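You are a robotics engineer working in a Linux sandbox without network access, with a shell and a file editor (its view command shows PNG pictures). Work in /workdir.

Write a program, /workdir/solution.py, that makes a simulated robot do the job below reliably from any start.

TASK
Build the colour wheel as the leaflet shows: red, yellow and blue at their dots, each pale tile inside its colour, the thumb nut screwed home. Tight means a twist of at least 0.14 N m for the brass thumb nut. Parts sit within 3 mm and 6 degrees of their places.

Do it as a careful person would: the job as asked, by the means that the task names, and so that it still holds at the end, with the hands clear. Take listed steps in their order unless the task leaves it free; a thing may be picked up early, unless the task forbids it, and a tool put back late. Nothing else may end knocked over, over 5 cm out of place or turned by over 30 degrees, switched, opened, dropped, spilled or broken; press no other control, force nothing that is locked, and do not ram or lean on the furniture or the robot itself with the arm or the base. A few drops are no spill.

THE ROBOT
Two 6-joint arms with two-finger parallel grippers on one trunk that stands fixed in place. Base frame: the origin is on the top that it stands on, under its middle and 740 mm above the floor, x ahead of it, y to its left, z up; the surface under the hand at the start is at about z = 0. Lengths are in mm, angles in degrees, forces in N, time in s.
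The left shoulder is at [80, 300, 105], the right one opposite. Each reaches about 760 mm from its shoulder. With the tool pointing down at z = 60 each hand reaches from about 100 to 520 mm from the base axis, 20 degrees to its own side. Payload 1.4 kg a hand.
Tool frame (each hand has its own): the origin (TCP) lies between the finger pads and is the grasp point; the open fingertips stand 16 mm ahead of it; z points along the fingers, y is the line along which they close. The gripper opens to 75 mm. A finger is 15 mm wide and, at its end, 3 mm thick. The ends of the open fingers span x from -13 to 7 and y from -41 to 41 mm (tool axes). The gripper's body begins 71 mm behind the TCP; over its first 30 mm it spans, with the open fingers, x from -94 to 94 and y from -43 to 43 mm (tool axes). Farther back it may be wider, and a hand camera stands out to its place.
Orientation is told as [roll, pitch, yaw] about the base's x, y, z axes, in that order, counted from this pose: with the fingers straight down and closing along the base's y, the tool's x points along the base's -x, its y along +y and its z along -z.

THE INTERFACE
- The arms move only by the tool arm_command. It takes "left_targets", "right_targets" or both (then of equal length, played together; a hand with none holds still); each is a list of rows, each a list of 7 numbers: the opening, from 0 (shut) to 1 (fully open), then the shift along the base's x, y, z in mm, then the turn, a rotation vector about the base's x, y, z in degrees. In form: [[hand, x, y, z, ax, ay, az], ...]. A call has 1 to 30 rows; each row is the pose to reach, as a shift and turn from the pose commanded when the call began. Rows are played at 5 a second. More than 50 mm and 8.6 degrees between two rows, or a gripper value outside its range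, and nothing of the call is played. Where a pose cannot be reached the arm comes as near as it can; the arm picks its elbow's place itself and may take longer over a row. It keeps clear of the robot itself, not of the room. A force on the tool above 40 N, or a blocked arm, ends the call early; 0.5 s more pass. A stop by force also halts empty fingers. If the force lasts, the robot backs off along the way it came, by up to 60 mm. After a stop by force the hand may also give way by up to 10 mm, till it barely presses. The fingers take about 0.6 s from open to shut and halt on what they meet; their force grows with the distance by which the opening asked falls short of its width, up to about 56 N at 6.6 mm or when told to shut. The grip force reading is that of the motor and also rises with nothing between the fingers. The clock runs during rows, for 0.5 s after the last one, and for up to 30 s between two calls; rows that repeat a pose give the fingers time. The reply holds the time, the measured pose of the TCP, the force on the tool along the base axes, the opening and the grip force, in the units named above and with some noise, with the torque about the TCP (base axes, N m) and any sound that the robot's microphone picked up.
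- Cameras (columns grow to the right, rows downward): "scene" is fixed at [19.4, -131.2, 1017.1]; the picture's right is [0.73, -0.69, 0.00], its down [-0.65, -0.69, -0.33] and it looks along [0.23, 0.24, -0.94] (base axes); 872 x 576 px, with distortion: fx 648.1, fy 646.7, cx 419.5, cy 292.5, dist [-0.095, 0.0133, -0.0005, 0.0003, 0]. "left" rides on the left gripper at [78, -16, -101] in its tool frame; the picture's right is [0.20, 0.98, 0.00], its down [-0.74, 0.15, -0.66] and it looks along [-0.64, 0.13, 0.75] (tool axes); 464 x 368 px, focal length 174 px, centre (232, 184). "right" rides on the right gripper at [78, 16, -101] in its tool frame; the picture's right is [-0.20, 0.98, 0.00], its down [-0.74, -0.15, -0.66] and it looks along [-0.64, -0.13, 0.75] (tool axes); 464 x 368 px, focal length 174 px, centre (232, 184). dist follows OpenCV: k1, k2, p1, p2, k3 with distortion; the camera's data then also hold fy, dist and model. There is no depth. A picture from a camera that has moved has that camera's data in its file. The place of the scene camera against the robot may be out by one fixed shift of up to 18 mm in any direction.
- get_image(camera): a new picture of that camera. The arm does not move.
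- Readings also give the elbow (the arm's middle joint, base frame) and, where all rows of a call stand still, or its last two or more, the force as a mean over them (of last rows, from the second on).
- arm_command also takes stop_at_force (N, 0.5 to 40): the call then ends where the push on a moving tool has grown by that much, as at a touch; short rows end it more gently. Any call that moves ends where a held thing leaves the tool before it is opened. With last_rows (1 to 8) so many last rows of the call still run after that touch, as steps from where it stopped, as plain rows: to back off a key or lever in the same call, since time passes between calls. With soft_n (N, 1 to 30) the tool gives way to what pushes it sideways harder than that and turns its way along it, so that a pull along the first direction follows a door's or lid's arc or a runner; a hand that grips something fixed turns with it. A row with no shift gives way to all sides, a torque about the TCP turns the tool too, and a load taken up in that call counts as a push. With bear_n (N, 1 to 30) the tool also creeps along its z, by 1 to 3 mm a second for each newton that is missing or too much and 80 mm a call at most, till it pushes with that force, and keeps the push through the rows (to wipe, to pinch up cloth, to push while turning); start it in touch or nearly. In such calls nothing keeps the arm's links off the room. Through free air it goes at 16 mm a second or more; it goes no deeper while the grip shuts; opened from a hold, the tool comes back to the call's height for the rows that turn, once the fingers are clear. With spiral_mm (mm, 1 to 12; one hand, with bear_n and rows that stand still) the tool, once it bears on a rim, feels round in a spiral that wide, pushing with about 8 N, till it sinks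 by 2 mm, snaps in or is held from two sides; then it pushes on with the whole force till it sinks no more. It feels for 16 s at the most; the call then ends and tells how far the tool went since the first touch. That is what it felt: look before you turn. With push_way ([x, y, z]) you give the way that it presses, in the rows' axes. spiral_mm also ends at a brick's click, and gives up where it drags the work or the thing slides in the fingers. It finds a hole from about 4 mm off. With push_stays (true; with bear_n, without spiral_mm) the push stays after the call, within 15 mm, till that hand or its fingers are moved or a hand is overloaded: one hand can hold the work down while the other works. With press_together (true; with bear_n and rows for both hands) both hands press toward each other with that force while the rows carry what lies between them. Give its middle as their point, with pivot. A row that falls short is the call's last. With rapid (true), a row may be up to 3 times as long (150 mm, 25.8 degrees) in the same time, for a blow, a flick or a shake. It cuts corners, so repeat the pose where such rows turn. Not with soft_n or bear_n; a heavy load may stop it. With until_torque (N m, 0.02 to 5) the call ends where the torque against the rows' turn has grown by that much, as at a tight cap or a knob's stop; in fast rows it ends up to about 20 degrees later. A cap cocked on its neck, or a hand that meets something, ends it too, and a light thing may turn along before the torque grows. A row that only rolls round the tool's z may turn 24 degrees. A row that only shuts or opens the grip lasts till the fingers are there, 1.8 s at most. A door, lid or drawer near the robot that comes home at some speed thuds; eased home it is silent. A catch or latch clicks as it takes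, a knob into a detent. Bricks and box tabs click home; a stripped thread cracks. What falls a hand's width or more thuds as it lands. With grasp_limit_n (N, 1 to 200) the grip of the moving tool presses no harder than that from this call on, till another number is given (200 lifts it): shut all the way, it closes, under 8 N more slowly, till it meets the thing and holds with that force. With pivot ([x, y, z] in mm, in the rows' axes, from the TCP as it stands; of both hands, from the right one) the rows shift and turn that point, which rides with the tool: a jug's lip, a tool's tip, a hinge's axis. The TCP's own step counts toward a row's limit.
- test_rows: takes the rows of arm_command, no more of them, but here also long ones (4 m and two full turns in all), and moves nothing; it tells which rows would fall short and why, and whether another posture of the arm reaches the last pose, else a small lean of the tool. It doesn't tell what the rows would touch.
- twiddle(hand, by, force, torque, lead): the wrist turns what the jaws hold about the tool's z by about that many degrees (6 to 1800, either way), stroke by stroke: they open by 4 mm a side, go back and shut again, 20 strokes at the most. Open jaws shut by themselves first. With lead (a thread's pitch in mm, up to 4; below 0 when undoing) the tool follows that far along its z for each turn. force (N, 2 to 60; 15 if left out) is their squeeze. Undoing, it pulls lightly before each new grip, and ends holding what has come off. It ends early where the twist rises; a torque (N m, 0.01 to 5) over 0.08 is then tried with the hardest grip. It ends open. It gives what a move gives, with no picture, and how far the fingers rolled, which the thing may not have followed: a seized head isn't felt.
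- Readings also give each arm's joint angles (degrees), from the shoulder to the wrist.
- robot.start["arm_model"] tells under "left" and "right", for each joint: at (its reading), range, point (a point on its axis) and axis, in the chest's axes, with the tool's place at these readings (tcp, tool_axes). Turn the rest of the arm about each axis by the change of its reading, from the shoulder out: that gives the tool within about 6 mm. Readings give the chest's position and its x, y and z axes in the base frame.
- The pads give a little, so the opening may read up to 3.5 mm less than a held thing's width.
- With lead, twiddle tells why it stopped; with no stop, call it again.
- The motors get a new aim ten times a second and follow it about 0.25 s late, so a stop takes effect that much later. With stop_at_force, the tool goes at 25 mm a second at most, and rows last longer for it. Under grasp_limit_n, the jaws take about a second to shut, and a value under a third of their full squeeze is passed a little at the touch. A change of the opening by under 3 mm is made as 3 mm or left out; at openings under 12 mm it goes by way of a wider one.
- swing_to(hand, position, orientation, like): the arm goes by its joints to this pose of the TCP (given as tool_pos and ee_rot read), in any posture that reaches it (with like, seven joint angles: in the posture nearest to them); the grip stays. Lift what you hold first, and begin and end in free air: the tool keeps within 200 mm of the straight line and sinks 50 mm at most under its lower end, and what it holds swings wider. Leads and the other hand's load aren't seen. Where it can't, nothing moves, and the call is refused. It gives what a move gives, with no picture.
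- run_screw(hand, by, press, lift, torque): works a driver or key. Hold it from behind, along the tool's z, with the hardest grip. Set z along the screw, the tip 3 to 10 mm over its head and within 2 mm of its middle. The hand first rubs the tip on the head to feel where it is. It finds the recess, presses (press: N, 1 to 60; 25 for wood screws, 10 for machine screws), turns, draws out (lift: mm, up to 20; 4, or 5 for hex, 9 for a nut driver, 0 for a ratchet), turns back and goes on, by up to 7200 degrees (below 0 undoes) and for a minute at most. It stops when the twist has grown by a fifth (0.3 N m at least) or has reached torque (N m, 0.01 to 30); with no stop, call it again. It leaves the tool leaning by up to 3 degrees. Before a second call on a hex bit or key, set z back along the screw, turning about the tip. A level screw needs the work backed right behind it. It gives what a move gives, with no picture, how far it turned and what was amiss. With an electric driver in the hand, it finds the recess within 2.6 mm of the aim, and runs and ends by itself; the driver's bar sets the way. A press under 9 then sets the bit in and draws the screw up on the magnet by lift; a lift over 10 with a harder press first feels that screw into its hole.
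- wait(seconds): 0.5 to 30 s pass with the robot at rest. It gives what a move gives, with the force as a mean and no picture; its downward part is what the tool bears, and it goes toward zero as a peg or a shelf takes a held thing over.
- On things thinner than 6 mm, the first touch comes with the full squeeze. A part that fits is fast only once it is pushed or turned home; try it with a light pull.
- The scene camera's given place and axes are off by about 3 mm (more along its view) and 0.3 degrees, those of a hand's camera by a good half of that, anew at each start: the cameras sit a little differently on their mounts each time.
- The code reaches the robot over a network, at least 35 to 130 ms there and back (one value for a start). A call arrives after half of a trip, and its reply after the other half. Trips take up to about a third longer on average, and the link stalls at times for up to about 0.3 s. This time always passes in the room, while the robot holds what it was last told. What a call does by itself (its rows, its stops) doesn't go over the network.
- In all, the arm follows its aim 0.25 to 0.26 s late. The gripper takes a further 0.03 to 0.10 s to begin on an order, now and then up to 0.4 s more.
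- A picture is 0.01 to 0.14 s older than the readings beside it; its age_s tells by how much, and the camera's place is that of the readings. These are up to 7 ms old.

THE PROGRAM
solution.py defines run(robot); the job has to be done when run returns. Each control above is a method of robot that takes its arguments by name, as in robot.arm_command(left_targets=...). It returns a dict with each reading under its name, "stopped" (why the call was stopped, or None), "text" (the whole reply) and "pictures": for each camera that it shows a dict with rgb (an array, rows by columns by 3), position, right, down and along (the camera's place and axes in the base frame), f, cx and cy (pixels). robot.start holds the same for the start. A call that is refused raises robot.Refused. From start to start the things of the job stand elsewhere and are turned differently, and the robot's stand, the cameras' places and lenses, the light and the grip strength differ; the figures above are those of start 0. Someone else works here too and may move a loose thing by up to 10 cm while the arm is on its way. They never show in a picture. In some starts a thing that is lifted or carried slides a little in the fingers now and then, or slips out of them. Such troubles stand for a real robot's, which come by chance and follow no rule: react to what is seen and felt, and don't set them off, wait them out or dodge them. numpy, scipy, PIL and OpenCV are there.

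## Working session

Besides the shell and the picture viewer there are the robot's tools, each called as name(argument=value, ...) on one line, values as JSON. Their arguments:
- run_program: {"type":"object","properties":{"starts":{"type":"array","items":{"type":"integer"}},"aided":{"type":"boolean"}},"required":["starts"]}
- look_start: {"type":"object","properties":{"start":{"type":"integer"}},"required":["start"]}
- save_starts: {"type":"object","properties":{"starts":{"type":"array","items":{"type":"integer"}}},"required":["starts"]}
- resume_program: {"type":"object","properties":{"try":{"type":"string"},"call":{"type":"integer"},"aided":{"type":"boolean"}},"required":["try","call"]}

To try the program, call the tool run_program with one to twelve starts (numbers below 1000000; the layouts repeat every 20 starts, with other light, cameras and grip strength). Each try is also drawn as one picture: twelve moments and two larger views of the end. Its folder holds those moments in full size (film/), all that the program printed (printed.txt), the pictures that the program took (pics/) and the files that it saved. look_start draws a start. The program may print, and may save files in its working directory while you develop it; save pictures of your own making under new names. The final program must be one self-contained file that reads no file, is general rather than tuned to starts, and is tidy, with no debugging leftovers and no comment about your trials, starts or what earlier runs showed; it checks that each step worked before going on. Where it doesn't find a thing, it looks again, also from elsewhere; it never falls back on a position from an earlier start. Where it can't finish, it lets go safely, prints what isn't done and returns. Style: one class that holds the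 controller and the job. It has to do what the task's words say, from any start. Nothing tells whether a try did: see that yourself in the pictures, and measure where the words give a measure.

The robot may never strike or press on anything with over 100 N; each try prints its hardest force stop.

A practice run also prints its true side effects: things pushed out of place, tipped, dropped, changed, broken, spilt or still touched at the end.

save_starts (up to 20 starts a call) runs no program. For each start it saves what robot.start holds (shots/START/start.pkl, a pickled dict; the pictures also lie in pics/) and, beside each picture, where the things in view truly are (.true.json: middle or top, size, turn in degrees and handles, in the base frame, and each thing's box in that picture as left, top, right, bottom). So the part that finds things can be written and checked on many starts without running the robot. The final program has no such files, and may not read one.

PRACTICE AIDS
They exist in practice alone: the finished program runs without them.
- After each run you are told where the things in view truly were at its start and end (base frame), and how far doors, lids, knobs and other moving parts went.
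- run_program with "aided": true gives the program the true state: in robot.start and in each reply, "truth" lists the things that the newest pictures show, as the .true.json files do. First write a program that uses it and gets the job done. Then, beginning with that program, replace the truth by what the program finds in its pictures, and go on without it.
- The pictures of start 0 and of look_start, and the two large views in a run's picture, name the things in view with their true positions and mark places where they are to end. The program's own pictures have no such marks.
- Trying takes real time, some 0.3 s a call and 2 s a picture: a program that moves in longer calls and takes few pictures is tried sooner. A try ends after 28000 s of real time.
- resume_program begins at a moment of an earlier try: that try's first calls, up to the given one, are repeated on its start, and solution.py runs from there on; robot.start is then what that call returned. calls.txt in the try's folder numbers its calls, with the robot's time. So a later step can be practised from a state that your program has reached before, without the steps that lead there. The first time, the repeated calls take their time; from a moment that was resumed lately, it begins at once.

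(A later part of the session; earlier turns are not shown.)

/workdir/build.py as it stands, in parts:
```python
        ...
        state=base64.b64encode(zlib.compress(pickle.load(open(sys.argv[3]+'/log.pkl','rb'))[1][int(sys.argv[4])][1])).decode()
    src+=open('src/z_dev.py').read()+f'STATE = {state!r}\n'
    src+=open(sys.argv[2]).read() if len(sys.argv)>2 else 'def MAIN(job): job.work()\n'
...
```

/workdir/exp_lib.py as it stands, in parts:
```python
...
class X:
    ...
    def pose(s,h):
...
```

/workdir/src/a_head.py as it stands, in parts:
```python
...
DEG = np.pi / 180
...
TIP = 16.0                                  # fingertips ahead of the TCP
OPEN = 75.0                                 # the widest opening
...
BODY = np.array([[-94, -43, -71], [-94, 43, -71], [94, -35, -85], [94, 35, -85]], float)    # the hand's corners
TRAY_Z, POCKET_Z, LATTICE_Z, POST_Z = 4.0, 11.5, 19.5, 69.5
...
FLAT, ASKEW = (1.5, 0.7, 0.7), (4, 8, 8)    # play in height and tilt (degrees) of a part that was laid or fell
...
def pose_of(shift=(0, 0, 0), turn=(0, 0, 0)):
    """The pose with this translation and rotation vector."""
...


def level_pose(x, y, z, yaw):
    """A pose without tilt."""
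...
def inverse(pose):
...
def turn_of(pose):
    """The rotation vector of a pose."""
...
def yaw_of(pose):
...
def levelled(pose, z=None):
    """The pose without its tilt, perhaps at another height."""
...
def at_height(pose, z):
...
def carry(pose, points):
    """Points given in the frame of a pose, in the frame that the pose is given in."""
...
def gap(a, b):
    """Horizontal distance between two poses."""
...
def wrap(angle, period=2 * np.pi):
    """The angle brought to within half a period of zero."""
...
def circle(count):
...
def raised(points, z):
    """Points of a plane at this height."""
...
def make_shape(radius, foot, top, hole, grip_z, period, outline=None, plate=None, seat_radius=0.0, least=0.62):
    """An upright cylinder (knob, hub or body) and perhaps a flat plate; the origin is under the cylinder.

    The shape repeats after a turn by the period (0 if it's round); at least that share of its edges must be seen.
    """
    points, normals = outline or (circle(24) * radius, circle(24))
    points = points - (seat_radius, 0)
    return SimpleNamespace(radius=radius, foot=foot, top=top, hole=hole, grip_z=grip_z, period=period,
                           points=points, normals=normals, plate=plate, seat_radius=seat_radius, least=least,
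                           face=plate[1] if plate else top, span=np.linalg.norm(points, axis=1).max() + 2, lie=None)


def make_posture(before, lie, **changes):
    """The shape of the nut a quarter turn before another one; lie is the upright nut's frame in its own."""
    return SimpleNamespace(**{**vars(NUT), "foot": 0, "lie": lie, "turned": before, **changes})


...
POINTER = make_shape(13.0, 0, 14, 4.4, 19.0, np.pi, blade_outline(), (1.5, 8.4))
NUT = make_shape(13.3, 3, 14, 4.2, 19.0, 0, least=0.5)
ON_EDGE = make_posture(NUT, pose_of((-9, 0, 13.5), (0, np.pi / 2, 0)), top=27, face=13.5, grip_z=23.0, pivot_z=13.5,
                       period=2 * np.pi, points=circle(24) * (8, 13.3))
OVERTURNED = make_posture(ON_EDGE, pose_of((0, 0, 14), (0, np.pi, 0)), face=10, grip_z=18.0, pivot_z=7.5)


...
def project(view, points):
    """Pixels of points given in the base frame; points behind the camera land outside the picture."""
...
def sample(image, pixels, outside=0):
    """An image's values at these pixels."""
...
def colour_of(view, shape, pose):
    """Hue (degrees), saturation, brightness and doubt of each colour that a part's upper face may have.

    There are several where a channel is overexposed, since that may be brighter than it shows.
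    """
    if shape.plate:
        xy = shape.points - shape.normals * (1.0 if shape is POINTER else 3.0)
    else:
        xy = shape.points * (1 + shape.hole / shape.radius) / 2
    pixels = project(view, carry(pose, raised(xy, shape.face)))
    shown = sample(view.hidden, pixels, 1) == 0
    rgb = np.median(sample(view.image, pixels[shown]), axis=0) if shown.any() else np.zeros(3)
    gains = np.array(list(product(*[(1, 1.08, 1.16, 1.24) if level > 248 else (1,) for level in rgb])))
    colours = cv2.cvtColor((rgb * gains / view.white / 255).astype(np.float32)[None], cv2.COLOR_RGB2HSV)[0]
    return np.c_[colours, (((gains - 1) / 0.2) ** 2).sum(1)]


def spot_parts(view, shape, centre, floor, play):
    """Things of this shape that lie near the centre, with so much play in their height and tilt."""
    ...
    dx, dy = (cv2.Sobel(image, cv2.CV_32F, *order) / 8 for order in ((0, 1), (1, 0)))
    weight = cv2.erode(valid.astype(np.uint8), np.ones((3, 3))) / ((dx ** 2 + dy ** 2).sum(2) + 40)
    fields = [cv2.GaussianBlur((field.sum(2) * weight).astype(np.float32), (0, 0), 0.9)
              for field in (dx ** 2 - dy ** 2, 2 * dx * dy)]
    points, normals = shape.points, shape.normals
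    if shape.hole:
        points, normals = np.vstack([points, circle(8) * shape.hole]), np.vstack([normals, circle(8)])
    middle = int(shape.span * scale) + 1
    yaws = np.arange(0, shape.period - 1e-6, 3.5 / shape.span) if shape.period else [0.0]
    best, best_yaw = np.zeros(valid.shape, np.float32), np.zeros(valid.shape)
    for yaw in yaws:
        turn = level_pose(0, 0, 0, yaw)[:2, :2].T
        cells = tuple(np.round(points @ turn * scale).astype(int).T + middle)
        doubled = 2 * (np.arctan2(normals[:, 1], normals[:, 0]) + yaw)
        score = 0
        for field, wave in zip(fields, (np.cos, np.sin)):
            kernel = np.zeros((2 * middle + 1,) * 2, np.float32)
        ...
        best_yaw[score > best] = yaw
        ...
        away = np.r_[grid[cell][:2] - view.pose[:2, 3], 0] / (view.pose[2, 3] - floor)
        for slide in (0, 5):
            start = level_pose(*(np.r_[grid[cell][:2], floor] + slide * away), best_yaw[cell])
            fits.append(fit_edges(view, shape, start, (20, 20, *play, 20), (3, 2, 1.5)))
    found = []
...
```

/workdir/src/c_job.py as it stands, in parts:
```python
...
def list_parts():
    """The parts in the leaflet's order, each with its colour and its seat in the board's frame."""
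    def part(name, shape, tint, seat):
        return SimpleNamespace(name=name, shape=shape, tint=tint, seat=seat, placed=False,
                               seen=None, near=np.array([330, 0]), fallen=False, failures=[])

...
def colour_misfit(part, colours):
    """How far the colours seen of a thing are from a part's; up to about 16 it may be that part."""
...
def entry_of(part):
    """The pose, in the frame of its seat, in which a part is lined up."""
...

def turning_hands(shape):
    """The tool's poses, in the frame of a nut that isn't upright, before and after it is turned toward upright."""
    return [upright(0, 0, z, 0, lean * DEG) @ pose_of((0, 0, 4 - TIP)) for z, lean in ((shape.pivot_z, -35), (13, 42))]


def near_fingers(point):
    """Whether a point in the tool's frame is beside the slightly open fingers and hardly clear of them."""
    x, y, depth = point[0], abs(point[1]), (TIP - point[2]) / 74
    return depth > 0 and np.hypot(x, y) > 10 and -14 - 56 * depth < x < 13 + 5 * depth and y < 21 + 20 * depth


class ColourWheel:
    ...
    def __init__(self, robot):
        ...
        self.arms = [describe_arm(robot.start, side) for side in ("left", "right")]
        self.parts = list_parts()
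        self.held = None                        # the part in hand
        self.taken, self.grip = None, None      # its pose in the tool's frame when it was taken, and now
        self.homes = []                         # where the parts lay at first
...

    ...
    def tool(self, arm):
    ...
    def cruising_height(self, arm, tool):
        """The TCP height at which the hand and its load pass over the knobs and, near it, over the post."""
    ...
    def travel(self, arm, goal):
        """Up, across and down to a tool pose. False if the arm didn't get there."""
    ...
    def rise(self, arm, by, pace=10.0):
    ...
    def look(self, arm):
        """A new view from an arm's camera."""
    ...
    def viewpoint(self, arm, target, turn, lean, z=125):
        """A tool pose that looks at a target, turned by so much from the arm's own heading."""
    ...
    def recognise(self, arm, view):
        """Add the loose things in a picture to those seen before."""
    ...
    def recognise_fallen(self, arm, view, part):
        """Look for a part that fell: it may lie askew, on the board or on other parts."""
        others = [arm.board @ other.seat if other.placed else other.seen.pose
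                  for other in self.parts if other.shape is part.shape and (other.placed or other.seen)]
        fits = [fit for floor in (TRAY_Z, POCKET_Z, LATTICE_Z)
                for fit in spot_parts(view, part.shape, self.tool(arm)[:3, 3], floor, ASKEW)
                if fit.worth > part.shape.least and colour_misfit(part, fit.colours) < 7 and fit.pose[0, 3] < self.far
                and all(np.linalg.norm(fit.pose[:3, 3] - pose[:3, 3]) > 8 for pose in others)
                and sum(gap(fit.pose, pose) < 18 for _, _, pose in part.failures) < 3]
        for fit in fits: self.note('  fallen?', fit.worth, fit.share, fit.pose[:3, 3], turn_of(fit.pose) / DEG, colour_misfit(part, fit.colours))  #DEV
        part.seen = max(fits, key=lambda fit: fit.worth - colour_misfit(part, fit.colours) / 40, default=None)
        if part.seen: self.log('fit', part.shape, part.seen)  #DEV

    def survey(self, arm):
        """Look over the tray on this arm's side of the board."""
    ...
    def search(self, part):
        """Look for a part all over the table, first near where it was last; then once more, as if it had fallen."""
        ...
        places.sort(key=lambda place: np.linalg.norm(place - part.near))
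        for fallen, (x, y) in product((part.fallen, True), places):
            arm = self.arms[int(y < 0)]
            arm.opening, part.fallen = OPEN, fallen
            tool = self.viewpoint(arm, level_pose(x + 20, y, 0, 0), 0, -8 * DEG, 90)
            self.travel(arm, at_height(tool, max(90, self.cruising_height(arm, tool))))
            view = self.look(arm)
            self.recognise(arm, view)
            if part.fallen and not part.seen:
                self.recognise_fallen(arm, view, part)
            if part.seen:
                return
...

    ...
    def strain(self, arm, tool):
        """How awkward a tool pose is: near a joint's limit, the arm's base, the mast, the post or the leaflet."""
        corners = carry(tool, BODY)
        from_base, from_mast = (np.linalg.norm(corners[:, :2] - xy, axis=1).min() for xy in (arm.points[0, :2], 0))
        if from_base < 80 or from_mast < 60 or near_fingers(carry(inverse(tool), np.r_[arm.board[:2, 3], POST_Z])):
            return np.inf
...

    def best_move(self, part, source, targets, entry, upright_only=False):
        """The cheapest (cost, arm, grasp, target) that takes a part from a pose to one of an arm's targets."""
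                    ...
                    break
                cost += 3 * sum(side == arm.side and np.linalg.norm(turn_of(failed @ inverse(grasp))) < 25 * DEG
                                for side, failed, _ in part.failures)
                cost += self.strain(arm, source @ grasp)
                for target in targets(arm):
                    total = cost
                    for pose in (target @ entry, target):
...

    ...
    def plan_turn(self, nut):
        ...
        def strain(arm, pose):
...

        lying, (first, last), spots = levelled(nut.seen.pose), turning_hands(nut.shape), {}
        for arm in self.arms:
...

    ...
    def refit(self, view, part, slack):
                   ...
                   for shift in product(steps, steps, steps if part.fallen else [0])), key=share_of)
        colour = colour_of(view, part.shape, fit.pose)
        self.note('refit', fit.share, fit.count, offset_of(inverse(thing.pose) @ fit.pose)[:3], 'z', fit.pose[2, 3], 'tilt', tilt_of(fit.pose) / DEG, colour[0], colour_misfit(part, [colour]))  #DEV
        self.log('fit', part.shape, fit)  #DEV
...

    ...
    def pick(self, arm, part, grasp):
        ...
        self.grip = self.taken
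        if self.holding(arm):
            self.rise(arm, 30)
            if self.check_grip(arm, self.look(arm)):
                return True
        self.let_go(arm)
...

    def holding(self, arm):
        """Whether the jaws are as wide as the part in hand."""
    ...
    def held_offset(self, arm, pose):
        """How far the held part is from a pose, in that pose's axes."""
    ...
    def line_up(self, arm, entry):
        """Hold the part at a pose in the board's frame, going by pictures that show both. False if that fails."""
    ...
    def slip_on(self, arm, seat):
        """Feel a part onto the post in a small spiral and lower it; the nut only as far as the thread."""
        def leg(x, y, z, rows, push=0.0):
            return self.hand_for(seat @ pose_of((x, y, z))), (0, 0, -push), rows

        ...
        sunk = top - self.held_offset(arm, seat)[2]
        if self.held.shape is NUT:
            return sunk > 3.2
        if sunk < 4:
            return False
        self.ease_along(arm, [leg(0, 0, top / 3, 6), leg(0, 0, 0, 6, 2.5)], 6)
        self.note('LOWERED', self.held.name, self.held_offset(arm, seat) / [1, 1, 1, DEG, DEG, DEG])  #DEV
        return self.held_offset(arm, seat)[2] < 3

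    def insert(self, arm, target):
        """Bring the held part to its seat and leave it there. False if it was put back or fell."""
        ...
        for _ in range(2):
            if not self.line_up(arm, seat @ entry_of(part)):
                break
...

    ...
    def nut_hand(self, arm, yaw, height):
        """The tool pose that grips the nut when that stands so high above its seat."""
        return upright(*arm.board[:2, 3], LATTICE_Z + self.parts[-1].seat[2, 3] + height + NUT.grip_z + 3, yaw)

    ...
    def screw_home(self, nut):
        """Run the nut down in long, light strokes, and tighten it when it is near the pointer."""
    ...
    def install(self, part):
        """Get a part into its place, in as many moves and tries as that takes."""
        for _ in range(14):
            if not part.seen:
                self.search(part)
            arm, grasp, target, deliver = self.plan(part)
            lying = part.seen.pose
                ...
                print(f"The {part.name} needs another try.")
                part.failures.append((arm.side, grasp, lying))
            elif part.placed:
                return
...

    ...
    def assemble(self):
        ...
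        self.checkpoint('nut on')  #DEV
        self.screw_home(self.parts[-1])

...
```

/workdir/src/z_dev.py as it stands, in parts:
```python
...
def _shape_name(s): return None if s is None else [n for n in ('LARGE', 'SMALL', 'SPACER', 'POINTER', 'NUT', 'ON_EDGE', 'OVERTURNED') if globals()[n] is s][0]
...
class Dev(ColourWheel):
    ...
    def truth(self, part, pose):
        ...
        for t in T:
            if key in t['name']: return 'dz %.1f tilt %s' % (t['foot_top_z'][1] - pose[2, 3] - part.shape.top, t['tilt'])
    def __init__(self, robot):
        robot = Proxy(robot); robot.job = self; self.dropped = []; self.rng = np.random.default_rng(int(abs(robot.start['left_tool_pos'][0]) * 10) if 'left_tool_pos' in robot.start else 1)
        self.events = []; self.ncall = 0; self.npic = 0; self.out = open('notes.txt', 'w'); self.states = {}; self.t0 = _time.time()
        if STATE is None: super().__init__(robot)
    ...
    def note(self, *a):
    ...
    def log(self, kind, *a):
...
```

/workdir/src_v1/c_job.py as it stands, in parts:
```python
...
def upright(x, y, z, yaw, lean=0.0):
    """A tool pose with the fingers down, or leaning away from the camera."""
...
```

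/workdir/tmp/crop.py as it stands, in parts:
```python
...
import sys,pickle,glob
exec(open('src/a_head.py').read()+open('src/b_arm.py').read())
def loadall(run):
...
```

```bash
cd /workdir && python3 - <<'E'
p='src/a_head.py'; s=open(p).read()
a='''        for slide in (0, 5):
            start = level_pose(*(np.r_[grid[cell][:2], floor] + slide * away), best_yaw[cell])
'''
b='''        for slide, turn in product((0, 5), shape.turns):
            start = level_pose(*(np.r_[grid[cell][:2], floor] + slide * away), best_yaw[cell] + turn)
'''
assert a in s; s=s.replace(a,b)
s=s.replace(".max() + 2, lie=None)",".max() + 2,\n                           lie=None, turns=[0])")
s=s.replace("period=2 * np.pi, points=circle(24) * (8, 13.3))","period=2 * np.pi, points=circle(24) * (8, 13.3), turns=np.arange(12) * np.pi / 6)")
open(p,'w').write(s)
E
cat > tmp/t9.py <<'E'
import sys,time; runs=sys.argv[1:]; sys.argv=['x']
exec(open('tmp/crop.py').read().split("if __name__")[0]+''.join(l for l in open('src/c_job.py') if '#DEV' not in l))
np.set_printoptions(precision=2,suppress=True,linewidth=200)
nut=list_parts()[-1]
def var(**k): return SimpleNamespace(**{**vars(ON_EDGE),**k})
y=np.linspace(-12,12,8); x=np.linspace(-4,4,4)
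P=np.vstack([np.c_[0*y+5,y],np.c_[0*y-6,y],np.c_[x,0*x+13.6],np.c_[x,0*x-13.6]]); Nn=np.vstack([np.c_[0*y+1,0*y]]*2+[np.c_[0*x,0*x+1]]*2)
S=[('ell',ON_EDGE),('ell0',var(hole=0)),('rect',var(points=P,normals=Nn,hole=0)),('round',var(points=NUT.points,period=0,hole=0)),('r10',var(points=NUT.points*.85,period=0,hole=0))]
for run in runs:
  for v in loadall(run):
    if not v.t or v.width<70 or v.t['tilt']!=90: continue
    if sample(v.view.hidden,project(v.view,np.array(v.t['centre'],float)),1)[0]: continue
    c=np.array(v.t['centre'][:2])-(3,2.5); s=f"{v.n} t{v.t['tilt']:3d} "; t0=time.time()
    for name,shape in S:
        fits=spot_parts(v.view,shape,v.tool[:3,3],TRAY_Z,ASKEW)
        near=[f for f in fits if np.hypot(*(f.pose[:2,3]-c))<15]; far=[f for f in fits if np.hypot(*(f.pose[:2,3]-c))>=15 and colour_misfit(nut,f.colours)<7 and f.worth>.5]
        s+=f"| {name} "+(f"{near[0].worth:.2f} z{near[0].pose[2,3]:5.1f} c{colour_misfit(nut,near[0].colours):4.1f} dy{wrap(yaw_of(near[0].pose)/DEG-v.t['yaw']+90,360):4.0f}" if near else ' '*24)+f" F{len(far)} "
    print(s,f'{time.time()-t0:.1f}s')
E
python3 tmp/t9.py 029_start3001
```

```text
121 t 90 | ell 0.63 z  5.1 c13.0 dy 179 F0 | ell0 0.63 z  5.1 c 7.3 dy 179 F0 | rect 0.66 z  0.5 c 1.9 dy -15 F0 | round 0.63 z  3.8 c 2.6 dy   2 F0 | r10 0.62 z  4.4 c 1.4 dy   3 F0  9.5s
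122 t 90 | ell 0.57 z  0.5 c 6.0 dy   3 F0 | ell0 0.60 z  1.8 c 0.8 dy-179 F0 | rect 0.92 z  3.1 c 0.6 dy   1 F0 | round 0.93 z  2.9 c 2.3 dy   1 F0 | r10 0.92 z  2.9 c 2.5 dy   1 F0  10.3s
123 t 90 | ell 0.85 z  2.2 c 0.1 dy   1 F0 | ell0 0.85 z  2.2 c 0.1 dy   1 F0 | rect                          F0 | round 0.85 z  3.2 c 1.1 dy   1 F0 | r10 0.84 z  2.9 c 1.2 dy   1 F0  9.8s
124 t 90 | ell 0.58 z  6.4 c 2.1 dy   1 F0 | ell0 0.58 z  6.4 c 0.1 dy   1 F0 | rect 0.78 z  6.4 c 0.3 dy  -0 F0 | round 0.76 z  6.5 c 0.2 dy  -0 F0 | r10 0.76 z  6.5 c 0.7 dy  -0 F0  10.9s
125 t 90 | ell 0.58 z -0.5 c 4.6 dy  -6 F0 | ell0 0.64 z  4.2 c 1.2 dy   2 F0 | rect 0.64 z  4.2 c 1.0 dy   2 F0 | round 0.63 z  1.5 c 3.2 dy   2 F0 | r10 0.63 z  1.5 c 1.5 dy   2 F0  9.2s
126 t 90 | ell 0.77 z  2.9 c 0.2 dy  -0 F0 | ell0 0.70 z  7.2 c 0.0 dy   2 F0 | rect                          F0 | round 0.84 z  3.3 c 0.0 dy  -0 F0 | r10 0.80 z  3.5 c 1.5 dy  -0 F0  13.6s
127 t 90 | ell 0.70 z  0.6 c 0.6 dy   1 F0 | ell0 0.70 z  8.6 c 0.8 dy-179 F0 | rect 0.69 z  8.3 c 1.2 dy-179 F0 | round 0.71 z  5.6 c 1.1 dy   2 F0 | r10 0.66 z  7.3 c 1.0 dy  34 F0  8.3s
141 t 90 | ell 0.56 z  5.2 c 4.1 dy  91 F0 | ell0 0.56 z  5.2 c 1.5 dy  91 F0 | rect 0.81 z  3.1 c 0.1 dy   1 F0 | round 0.79 z  3.6 c 0.2 dy   1 F0 | r10 0.62 z  5.8 c 3.9 dy  92 F0  8.9s
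142 t 90 | ell 0.62 z  5.6 c 2.7 dy 151 F0 | ell0 0.71 z  4.1 c 0.1 dy   0 F0 | rect 0.64 z  2.3 c 0.0 dy -21 F0 | round 0.71 z  3.6 c 0.5 dy   1 F0 | r10 0.71 z  3.6 c 0.3 dy   1 F0  11.2s
144 t 90 | ell 0.57 z -4.2 c 3.8 dy 107 F0 | ell0 0.74 z  0.1 c 0.4 dy -72 F0 | rect 0.78 z  4.3 c 0.0 dy  -2 F0 | round 0.75 z  3.9 c 0.4 dy  -0 F0 | r10 0.75 z  3.9 c 0.2 dy  -0 F0  9.9s
145 t 90 | ell 0.63 z  8.6 c 5.6 dy 176 F0 | ell0 0.58 z -1.0 c 0.1 dy 177 F0 | rect 0.86 z  5.4 c 0.2 dy  -1 F0 | round 0.77 z  8.8 c 2.2 dy 180 F0 | r10 0.67 z  7.8 c 3.3 dy 176 F0  8.5s
146 t 90 | ell 0.62 z  3.7 c14.4 dy   1 F0 | ell0 0.91 z  2.2 c 0.1 dy   0 F0 | rect 0.63 z  2.6 c 5.3 dy   2 F0 | round 0.86 z  2.1 c 1.4 dy   0 F0 | r10 0.93 z  2.3 c 0.5 dy   0 F0  4.3s
147 t 90 | ell 0.56 z  7.4 c 1.1 dy  -3 F0 | ell0 0.86 z  1.0 c 0.0 dy  -0 F0 | rect 0.55 z  6.9 c 0.9 dy  10 F0 | round 0.86 z  1.6 c 0.6 dy  -1 F0 | r10 0.56 z -2.4 c 1.2 dy  32 F0  6.7s
```

```bash
cd /workdir && python3 - <<'E'
def edit(p,pairs):
    s=open(p).read()
    for a,b in pairs:
        assert s.count(a)==1,(s.count(a),a)
        s=s.replace(a,b)
    open(p,'w').write(s)
edit('src/a_head.py',[
(".max() + 2,\n                           lie=None, turns=[0])",".max() + 2, lie=None)"),
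('''def make_posture(before, lie, **changes):
    """The shape of the nut a quarter turn before another one; lie is the upright nut's frame in its own."""
    return SimpleNamespace(**{**vars(NUT), "foot": 0, "lie": lie, "turned": before, **changes})
''','''def make_posture(lie, turned, stroke, **changes):
    """The shape of a nut that isn't upright; lie is the pose of the upright nut's frame in this shape's.

    The stroke gives the grip's height and the hand's lean (degrees) before and after a tip toward the turned shape.
    """
    return SimpleNamespace(**{**vars(NUT), "foot": 0, "lie": lie, "turned": turned, "stroke": stroke, **changes})
'''),
('''ON_EDGE = make_posture(NUT, pose_of((-9, 0, 13.5), (0, np.pi / 2, 0)), top=27, face=13.5, grip_z=23.0, pivot_z=13.5,
                       period=2 * np.pi, points=circle(24) * (8, 13.3), turns=np.arange(12) * np.pi / 6)
OVERTURNED = make_posture(ON_EDGE, pose_of((0, 0, 14), (0, np.pi, 0)), face=10, grip_z=18.0, pivot_z=7.5)
''','''ON_EDGE = make_posture(pose_of((-9, 0, 13.6), (0, np.pi / 2, 0)), NUT, ((13.5, -30), (11, 42)),
                       top=27, grip_z=23.0, period=2 * np.pi)
OVERTURNED = make_posture(pose_of((0, 0, 14), (0, np.pi, 0)), ON_EDGE, ((7.5, -32), (15, 44)), face=10, grip_z=18.0)
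POSTURES = (NUT, ON_EDGE, OVERTURNED)
'''),
("3.5 / shape.span) if shape.period else [0.0]","3.5 / shape.span) if shape.plate else [0.0]"),
("product((0, 5), shape.turns):","product((0, 5), np.arange(12) * np.pi / 6 if shape is ON_EDGE else [0]):"),
("xy = shape.points * (1 + shape.hole / shape.radius) / 2","xy = shape.normals * (shape.radius + shape.hole) / 2 * ((0.5, 1) if shape is ON_EDGE else 1)"),
])
edit('src/c_job.py',[
("fallen=False, failures=[])","fallen=False, failures=[], misses=[])"),
('''def turning_hands(shape):
    """The tool's poses, in the frame of a nut that isn't upright, before and after it is turned toward upright."""
    return [upright(0, 0, z, 0, lean * DEG) @ pose_of((0, 0, 4 - TIP)) for z, lean in ((shape.pivot_z, -35), (13, 42))]


def near_fingers(point):
    """Whether a point in the tool's frame is beside the slightly open fingers and hardly clear of them."""
    x, y, depth = point[0], abs(point[1]), (TIP - point[2]) / 74
    return depth > 0 and np.hypot(x, y) > 10 and -14 - 56 * depth < x < 13 + 5 * depth and y < 21 + 20 * depth
''','''def clearance(points, opening):
    """How far these points in the tool's frame are, at least, from the fingers and the gap between them."""
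    x, y, z = points[points[:, 2] < TIP].T
    depth = (TIP - z) / 74
    beside = [-6 - 56 * depth - x, x - 5 - 5 * depth, abs(y) - opening / 2 - 3 - 20 * depth]
    return np.max(beside, axis=0).min(initial=np.inf)


def merit(fit):
    """How well a thing's edges matched, less what its tilt makes doubtful."""
    return fit.worth - 0.6 * np.arccos(min(1, fit.pose[2, 2]))
'''),
('''        corners = carry(tool, BODY)
''','''        corners, post = carry(tool, BODY), carry(inverse(tool), raised([arm.board[:2, 3]], POST_Z))
'''),
("or near_fingers(carry(inverse(tool), np.r_[arm.board[:2, 3], POST_Z])):","or (np.hypot(*post[0, :2]) > 10 and clearance(post, 20) < 8):"),
('''    def best_move(self,''','''    def crowding(self, arm, part, tool):
        """How awkward it is for the open fingers that the knobs and the pointer on the board are so near."""
        points = [np.zeros((0, 3))]
        for other in self.parts:
            if other.placed:
                shape, pose = other.shape, inverse(tool) @ arm.board @ other.seat
                points.append(carry(pose, raised(circle(12) * shape.radius, shape.top)))
                points += [carry(pose, raised(shape.points, shape.face))] if shape is POINTER else []
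        room = clearance(np.vstack(points), 2 * part.shape.radius + 11)
        return np.inf if room < -3 else 3 * max(0, 5 - room)

    def best_move(self,'''),
('''                cost += 3 * sum(side == arm.side and np.linalg.norm(turn_of(failed @ inverse(grasp))) < 25 * DEG
                                for side, failed, _ in part.failures)
                cost += self.strain(arm, source @ grasp)
''','''                cost += 3 * sum(side == arm.side and np.linalg.norm(turn_of(failed @ inverse(grasp))) < 25 * DEG
                                for side, failed in part.failures)
                cost += self.strain(arm, source @ grasp) + part.fallen * 0
                cost += self.crowding(arm, part, source @ grasp) if part.fallen else 0
'''.replace(" + part.fallen * 0","")),
("lying, (first, last), spots = levelled(nut.seen.pose), turning_hands(nut.shape), {}","""first, last = (upright(0, 0, z, 0, lean * DEG) @ pose_of((0, 0, 4 - TIP)) for z, lean in nut.shape.stroke)
        lying, spots = levelled(nut.seen.pose), {}"""),
('''        colour = colour_of(view, part.shape, fit.pose)
''','''        glares = part.shape.lie is not None     # the nut's flat faces do, to a hand that leans back
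        colour = thing.colours[0] if glares else colour_of(view, part.shape, fit.pose)
'''),
('''        if self.holding(arm):
            self.rise(arm, 30)
''','''        if self.holding(arm):
            part.misses = []
            self.rise(arm, 30)
'''),
('''                part.failures.append((arm.side, grasp, lying))
''','''                part.failures.append((arm.side, grasp))
                part.misses.append(lying)
'''),
('''        """Feel a part onto the post in a small spiral and lower it; the nut only as far as the thread."""
''','''        """Feel a part onto the post in a small spiral and lower it. The nut stops at the thread unless overturned."""
'''),
('''        if self.held.shape is NUT:
            return sunk > 3.2
        if sunk < 4:
            return False
''','''        if self.held.shape is NUT and sunk < 6.5:
            return sunk > 3.2
        if sunk < 4:
            return False
'''),
('''        return self.held_offset(arm, seat)[2] < 3

''','''        down = self.held_offset(arm, seat)[2] < 3
        if self.held.shape is not NUT:
            return down
        if down and self.holding(arm):
            self.held.shape = self.held.seen.shape = OVERTURNED
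        return not down

'''),
("            if not self.line_up(arm, seat @ entry_of(part)):","            if part.shape is OVERTURNED or not self.line_up(arm, seat @ entry_of(part)):"),
('''        others = [arm.board @ other.seat if other.placed else other.seen.pose
                  for other in self.parts if other.shape is part.shape and (other.placed or other.seen)]
        fits = [fit for floor in (TRAY_Z, POCKET_Z, LATTICE_Z)
                for fit in spot_parts(view, part.shape, self.tool(arm)[:3, 3], floor, ASKEW)
''','''        others = [arm.board @ other.seat if other.placed else other.seen.pose for other in self.parts
                  if other is not part and other.shape is part.shape and (other.placed or other.seen)]
        floors = [TRAY_Z, POCKET_Z, LATTICE_Z] + [LATTICE_Z + part.seat[2, 3] + 6] * (part is self.nut)
        fits = [fit for shape, floor in product(POSTURES if part is self.nut else [part.shape], floors)
                for fit in spot_parts(view, shape, self.tool(arm)[:3, 3], floor, ASKEW)
'''),
("for _, _, pose in part.failures) < 3]","for pose in part.misses) < 3]"),
("self.note('  fallen?', fit.worth","self.note('  fallen?', _shape_name(fit.shape), fit.worth"),
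('''        if part.seen: self.log('fit', part.shape, part.seen)  #DEV

    def survey''','''        if part.seen: self.log('fit', part.seen.shape, part.seen)  #DEV

    def peer_at(self, arm, place, turn=0.0):
        """A view of a place on the table from close by."""
        arm.opening = OPEN
        tool = self.viewpoint(arm, level_pose(*place, 0, 0), turn, -8 * DEG, 90)
        self.travel(arm, at_height(tool, max(90, self.cruising_height(arm, tool))))
        return self.look(arm)

    def examine(self, arm, nut):
        """Tell from three sides which way up the fallen nut lies, if that's what was seen."""
        where, fits = nut.seen.pose, []
        for turn in (50, -50, 0):
            view = self.peer_at(arm, where[:2, 3], turn * DEG)
            fits += [fit for shape in POSTURES for fit in spot_parts(view, shape, where[:3, 3], where[2, 3], ASKEW)
                     if gap(fit.pose, where) < 18 and colour_misfit(nut, fit.colours) < 16]
        for fit in fits: self.note('  posture?', _shape_name(fit.shape), fit.worth, merit(fit), fit.pose[:3, 3], turn_of(fit.pose) / DEG, colour_misfit(nut, fit.colours))  #DEV
        nut.shape = max(POSTURES, key=lambda shape: sum(max(0, merit(fit) - 0.4) for fit in fits if fit.shape is shape))
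        nut.seen = max((fit for fit in fits if fit.shape is nut.shape and fit.worth > 0.6), key=merit, default=None)
        self.note('EXAMINED', _shape_name(nut.shape), nut.seen and nut.seen.pose[:3, 3], 'true', self.truth(nut, where))  #DEV
        if not nut.seen:
            nut.misses.append(where)

    def survey'''),
('''        for fallen, (x, y) in product((part.fallen, True), places):
            arm = self.arms[int(y < 0)]
            arm.opening, part.fallen = OPEN, fallen
            tool = self.viewpoint(arm, level_pose(x + 20, y, 0, 0), 0, -8 * DEG, 90)
            self.travel(arm, at_height(tool, max(90, self.cruising_height(arm, tool))))
            view = self.look(arm)
            self.recognise(arm, view)
            if part.fallen and not part.seen:
                self.recognise_fallen(arm, view, part)
''','''        for fallen, (x, y) in product((part.fallen or part.shape.lie is not None, True), places):
            arm, part.fallen = self.arms[int(y < 0)], fallen
            view = self.peer_at(arm, (x + 20, y))
            self.recognise(arm, view)
            if fallen and not part.seen:
                self.recognise_fallen(arm, view, part)
            if fallen and part.seen and part is self.nut:
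                self.examine(arm, part)
'''),
("        self.parts = list_parts()\n","        self.parts = list_parts()\n        self.nut = self.parts[-1]\n"),
('''        for _ in range(14):
            if not part.seen:
                self.search(part)
''','''        for _ in range(20):
            if not part.seen:
                self.search(part)
            if part.shape is NUT and min(gap(part.seen.pose, arm.board) for arm in self.arms) < 5:
                part.seen, part.placed = None, True     # it fell onto the post
                return
'''),
])
s=open('src/c_job.py').read()
s=s.replace("self.parts[-1].seat","self.nut.seat").replace("self.screw_home(self.parts[-1])","self.screw_home(self.nut)")
open('src/c_job.py','w').write(s)
edit('src/z_dev.py',[("            self.dropped = []\n","""            self.dropped = []; self.nut = self.parts[-1]
            for p in self.parts:
                if not hasattr(p, 'misses'): p.misses = []; p.failures = [f[:2] for f in p.failures]
"""),
("return 'dz %.1f tilt %s' % (t['foot_top_z'][1] - pose[2, 3] - part.shape.top, t['tilt'])","return 'dz %.1f tilt %s at %s yaw %s' % (t['foot_top_z'][1] - pose[2, 3] - part.shape.top, t['tilt'], t['centre'], t['yaw'])")])
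E
python3 build.py final; awk 'length>120' solution.py; grep -n "parts\[-1\]" src/c_job.py
```

```text
1460 lines
83:        self.nut = self.parts[-1]
```

```bash
cd /workdir && ls && wc -l src/*.py && cat src/z_dev.py && cat build.py
```

```text
build.py
bundle.py
cd.py
cd2.py
cd3.py
cd4.py
col.py
dev.py
exp_body.py
exp_in.py
exp_lib.py
exp_nut.py
fitb.py
fitk.py
fk2.py
fr.py
geo.py
geo2.py
geo3.py
geo4.py
gr.py
ih.py
kin.py
lag.py
ov.py
pics
runs
shots
sm.py
solution.py
sp.py
src
src_v1
src_v2
src_v3
src_v4
src_v5
src_v6
start0
stiff.py
tmp
tp.py
tplan.py
tv.py
  521 src/a_head.py
   96 src/b_arm.py
  888 src/c_job.py
  104 src/z_dev.py
 1609 total


def tilt_of(pose):
    return np.arccos(np.clip(abs(pose[2, 2]), 0, 1))




import pickle, traceback, time as _time, base64, zlib
np.set_printoptions(precision=2, suppress=True, linewidth=200)
def _fmt(v):
    if isinstance(v, (float, np.floating)): return '%.2f' % v
    if isinstance(v, (np.ndarray, list, tuple)):
        try: return '[' + ' '.join('%.2f' % x for x in np.ravel(v)) + ']'
        except Exception: return str(v)
    return str(v)
def _shape_name(s): return None if s is None else [n for n in ('LARGE', 'SMALL', 'SPACER', 'POINTER', 'NUT', 'ON_EDGE', 'OVERTURNED') if globals()[n] is s][0]
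class Proxy:
    def __init__(self, robot): self._r = robot; self.truth = robot.start.get('truth'); self.history = []
    def __getattr__(self, name): return getattr(self._r, name)
    def get_image(self, **k):
        r = self._r.get_image(**k); self.truth = r.get('truth'); self.history.append(self.truth); return r
    drop = 0
    def arm_command(self, **k):
        job = self.job
        key = [n for n in k if n.endswith('_targets')][0]; rows = k[key]
        if job.held and rows[0][0] == 0 and 'grasp_limit_n' not in k and job.held.name not in job.dropped and job.rng.random() < self.drop * (2.5 if len(rows) > 8 and job.held.near is not None and abs(np.array(rows)[:, 1:3]).max() > 40 else .5):
            job.dropped.append(job.held.name); n = job.rng.integers(1, min(28, len(rows)) + 1)
            r = self._r.arm_command(**{key: rows[:n] + [[.6] + rows[n - 1][1:]] * 2})
            r = dict(self._r.arm_command(**{key: [[0, 0, 0, 0, 0, 0, 0]] * 2})); r['stopped'] = 'SIMULATED DROP'
            job.note('DROP', job.held.name, r[key[:-8] + '_tool_pos'])
            return r
        return self._r.arm_command(**k)
class Dev(ColourWheel):
    shift = 0
    def install(self, part):
        if self.rng.random() < self.shift:
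            b = levelled(self.arms[0].board, LATTICE_Z); a = self.rng.uniform(0, 6.3); d = self.rng.uniform(20, 80)
            c = b @ level_pose(d * np.cos(a), d * np.sin(a), 0, self.rng.uniform(-.4, .4)) @ inverse(b)
            for arm in self.arms: arm.board = c @ arm.board
            self.note('SHIFT BOARD', d)
        super().install(part)
    def ease_along(self, arm, legs, fade=10):
        done = super().ease_along(arm, legs, fade); pose = legs[-1][0]
        self.note('ease miss', np.r_[self.tool(arm)[:3, 3] - pose[:3, 3], turn_of(self.tool(arm) @ inverse(pose)) / DEG], 'F', self.reply[arm.side + '_force'])
        return done
    def truth(self, part, pose):
        T = self.robot.truth or []
        T = T.get('things', []) if isinstance(T, dict) else T
        key = part.name.replace('pale', 'small pale')
        for t in T:
            if key in t['name']: return 'dz %.1f tilt %s at %s yaw %s' % (t['foot_top_z'][1] - pose[2, 3] - part.shape.top, t['tilt'], t['centre'], t['yaw'])
    def __init__(self, robot):
        robot = Proxy(robot); robot.job = self; self.dropped = []; self.rng = np.random.default_rng(int(abs(robot.start['left_tool_pos'][0]) * 10) if 'left_tool_pos' in robot.start else 1)
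        self.events = []; self.ncall = 0; self.npic = 0; self.out = open('notes.txt', 'w'); self.states = {}; self.t0 = _time.time()
        if STATE is None: super().__init__(robot)
        else:
            self.robot, self.reply = robot, robot.start
            d = pickle.loads(zlib.decompress(base64.b64decode(STATE)))
            for p in d['parts']:
                p.shape = globals()[p.shape]
                if p.seen is not None: p.seen.shape = p.shape
            vars(self).update(d)
            self.dropped = []; self.nut = self.parts[-1]
            for p in self.parts:
                if not hasattr(p, 'misses'): p.misses = []; p.failures = [f[:2] for f in p.failures]
            if 'left_width' not in self.reply: self.reply = d['last_reply']
    def note(self, *a):
        print('%6.1f c%d p%d' % (self.reply['time_s'], self.ncall, self.npic), *map(_fmt, a), file=self.out, flush=True)
    def log(self, kind, *a):
        if kind == 'call':
            self.ncall += 1
            control, arm, args = a
            r = {k: v for k, v in self.reply.items() if k not in ('pictures', 'truth')}
            self.events.append(('call', self.ncall, control, arm.side, args, r, arm.joints))
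            if self.reply['stopped']: self.note('STOPPED', self.reply['stopped'])
            elif 'short' in self.reply['text'] or 'reach' in self.reply['text']: self.note('TEXT', self.reply['text'][:300].replace('\n', ' | '))
        elif kind == 'view':
            self.ncall += 1; self.npic += 1
            arm, picture, view = a
            self.events.append(('view', self.npic, arm.side, dict(f=picture['f'], cx=picture['cx'], cy=picture['cy'], white=arm.white), view.pose, self.tool(arm), self.width(arm), arm.joints, self.ncall))
        elif kind == 'fit':
            self.events.append(('fit', self.npic, _shape_name(a[0]), a[1].pose, a[1].share, a[1].count))
    def checkpoint(self, name):
        d = {k: v for k, v in vars(self).items() if k not in ('robot', 'reply', 'events', 'out', 'states', 't0', 'rng')}
        d['last_reply'] = {k: v for k, v in self.reply.items() if k not in ('pictures', 'truth')}
        shapes = [p.shape for p in self.parts]
        for p in self.parts:
            p.shape = _shape_name(p.shape)
            if p.seen is not None: p.seen.shape = None
        self.states[self.ncall] = (name, pickle.dumps(d))
        for p, s in zip(self.parts, shapes):
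            p.shape = s
            if p.seen is not None: p.seen.shape = s
        self.note('CHECKPOINT', name)
def run(robot):
    job = Dev(robot)
    try:
        MAIN(job)
    except Exception:
        job.note(traceback.format_exc()); print(traceback.format_exc()[-300:])
    job.note('END real', _time.time() - job.t0)
    pickle.dump((job.events, job.states, job.robot.history), open('log.pkl', 'wb'))
    print('time', job.reply['time_s'], 'placed', sum(p.placed for p in job.parts))
"""build.py final | dev [main.py [run_dir ncall]]"""
import sys,re,pickle,base64,zlib
from types import SimpleNamespace
src=''.join(open(f'src/{n}.py').read() for n in ('a_head','b_arm','c_job'))
if sys.argv[1]=='final':
    src=''.join(l for l in src.splitlines(True) if '#DEV' not in l)
else:
    state=None
    if len(sys.argv)>3:
        state=base64.b64encode(zlib.compress(pickle.load(open(sys.argv[3]+'/log.pkl','rb'))[1][int(sys.argv[4])][1])).decode()
    src+=open('src/z_dev.py').read()+f'STATE = {state!r}\n'
    src+=open(sys.argv[2]).read() if len(sys.argv)>2 else 'def MAIN(job): job.work()\n'
compile(src,'solution.py','exec')
open('solution.py','w').write(src); print(len(src.splitlines()),'lines')
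```

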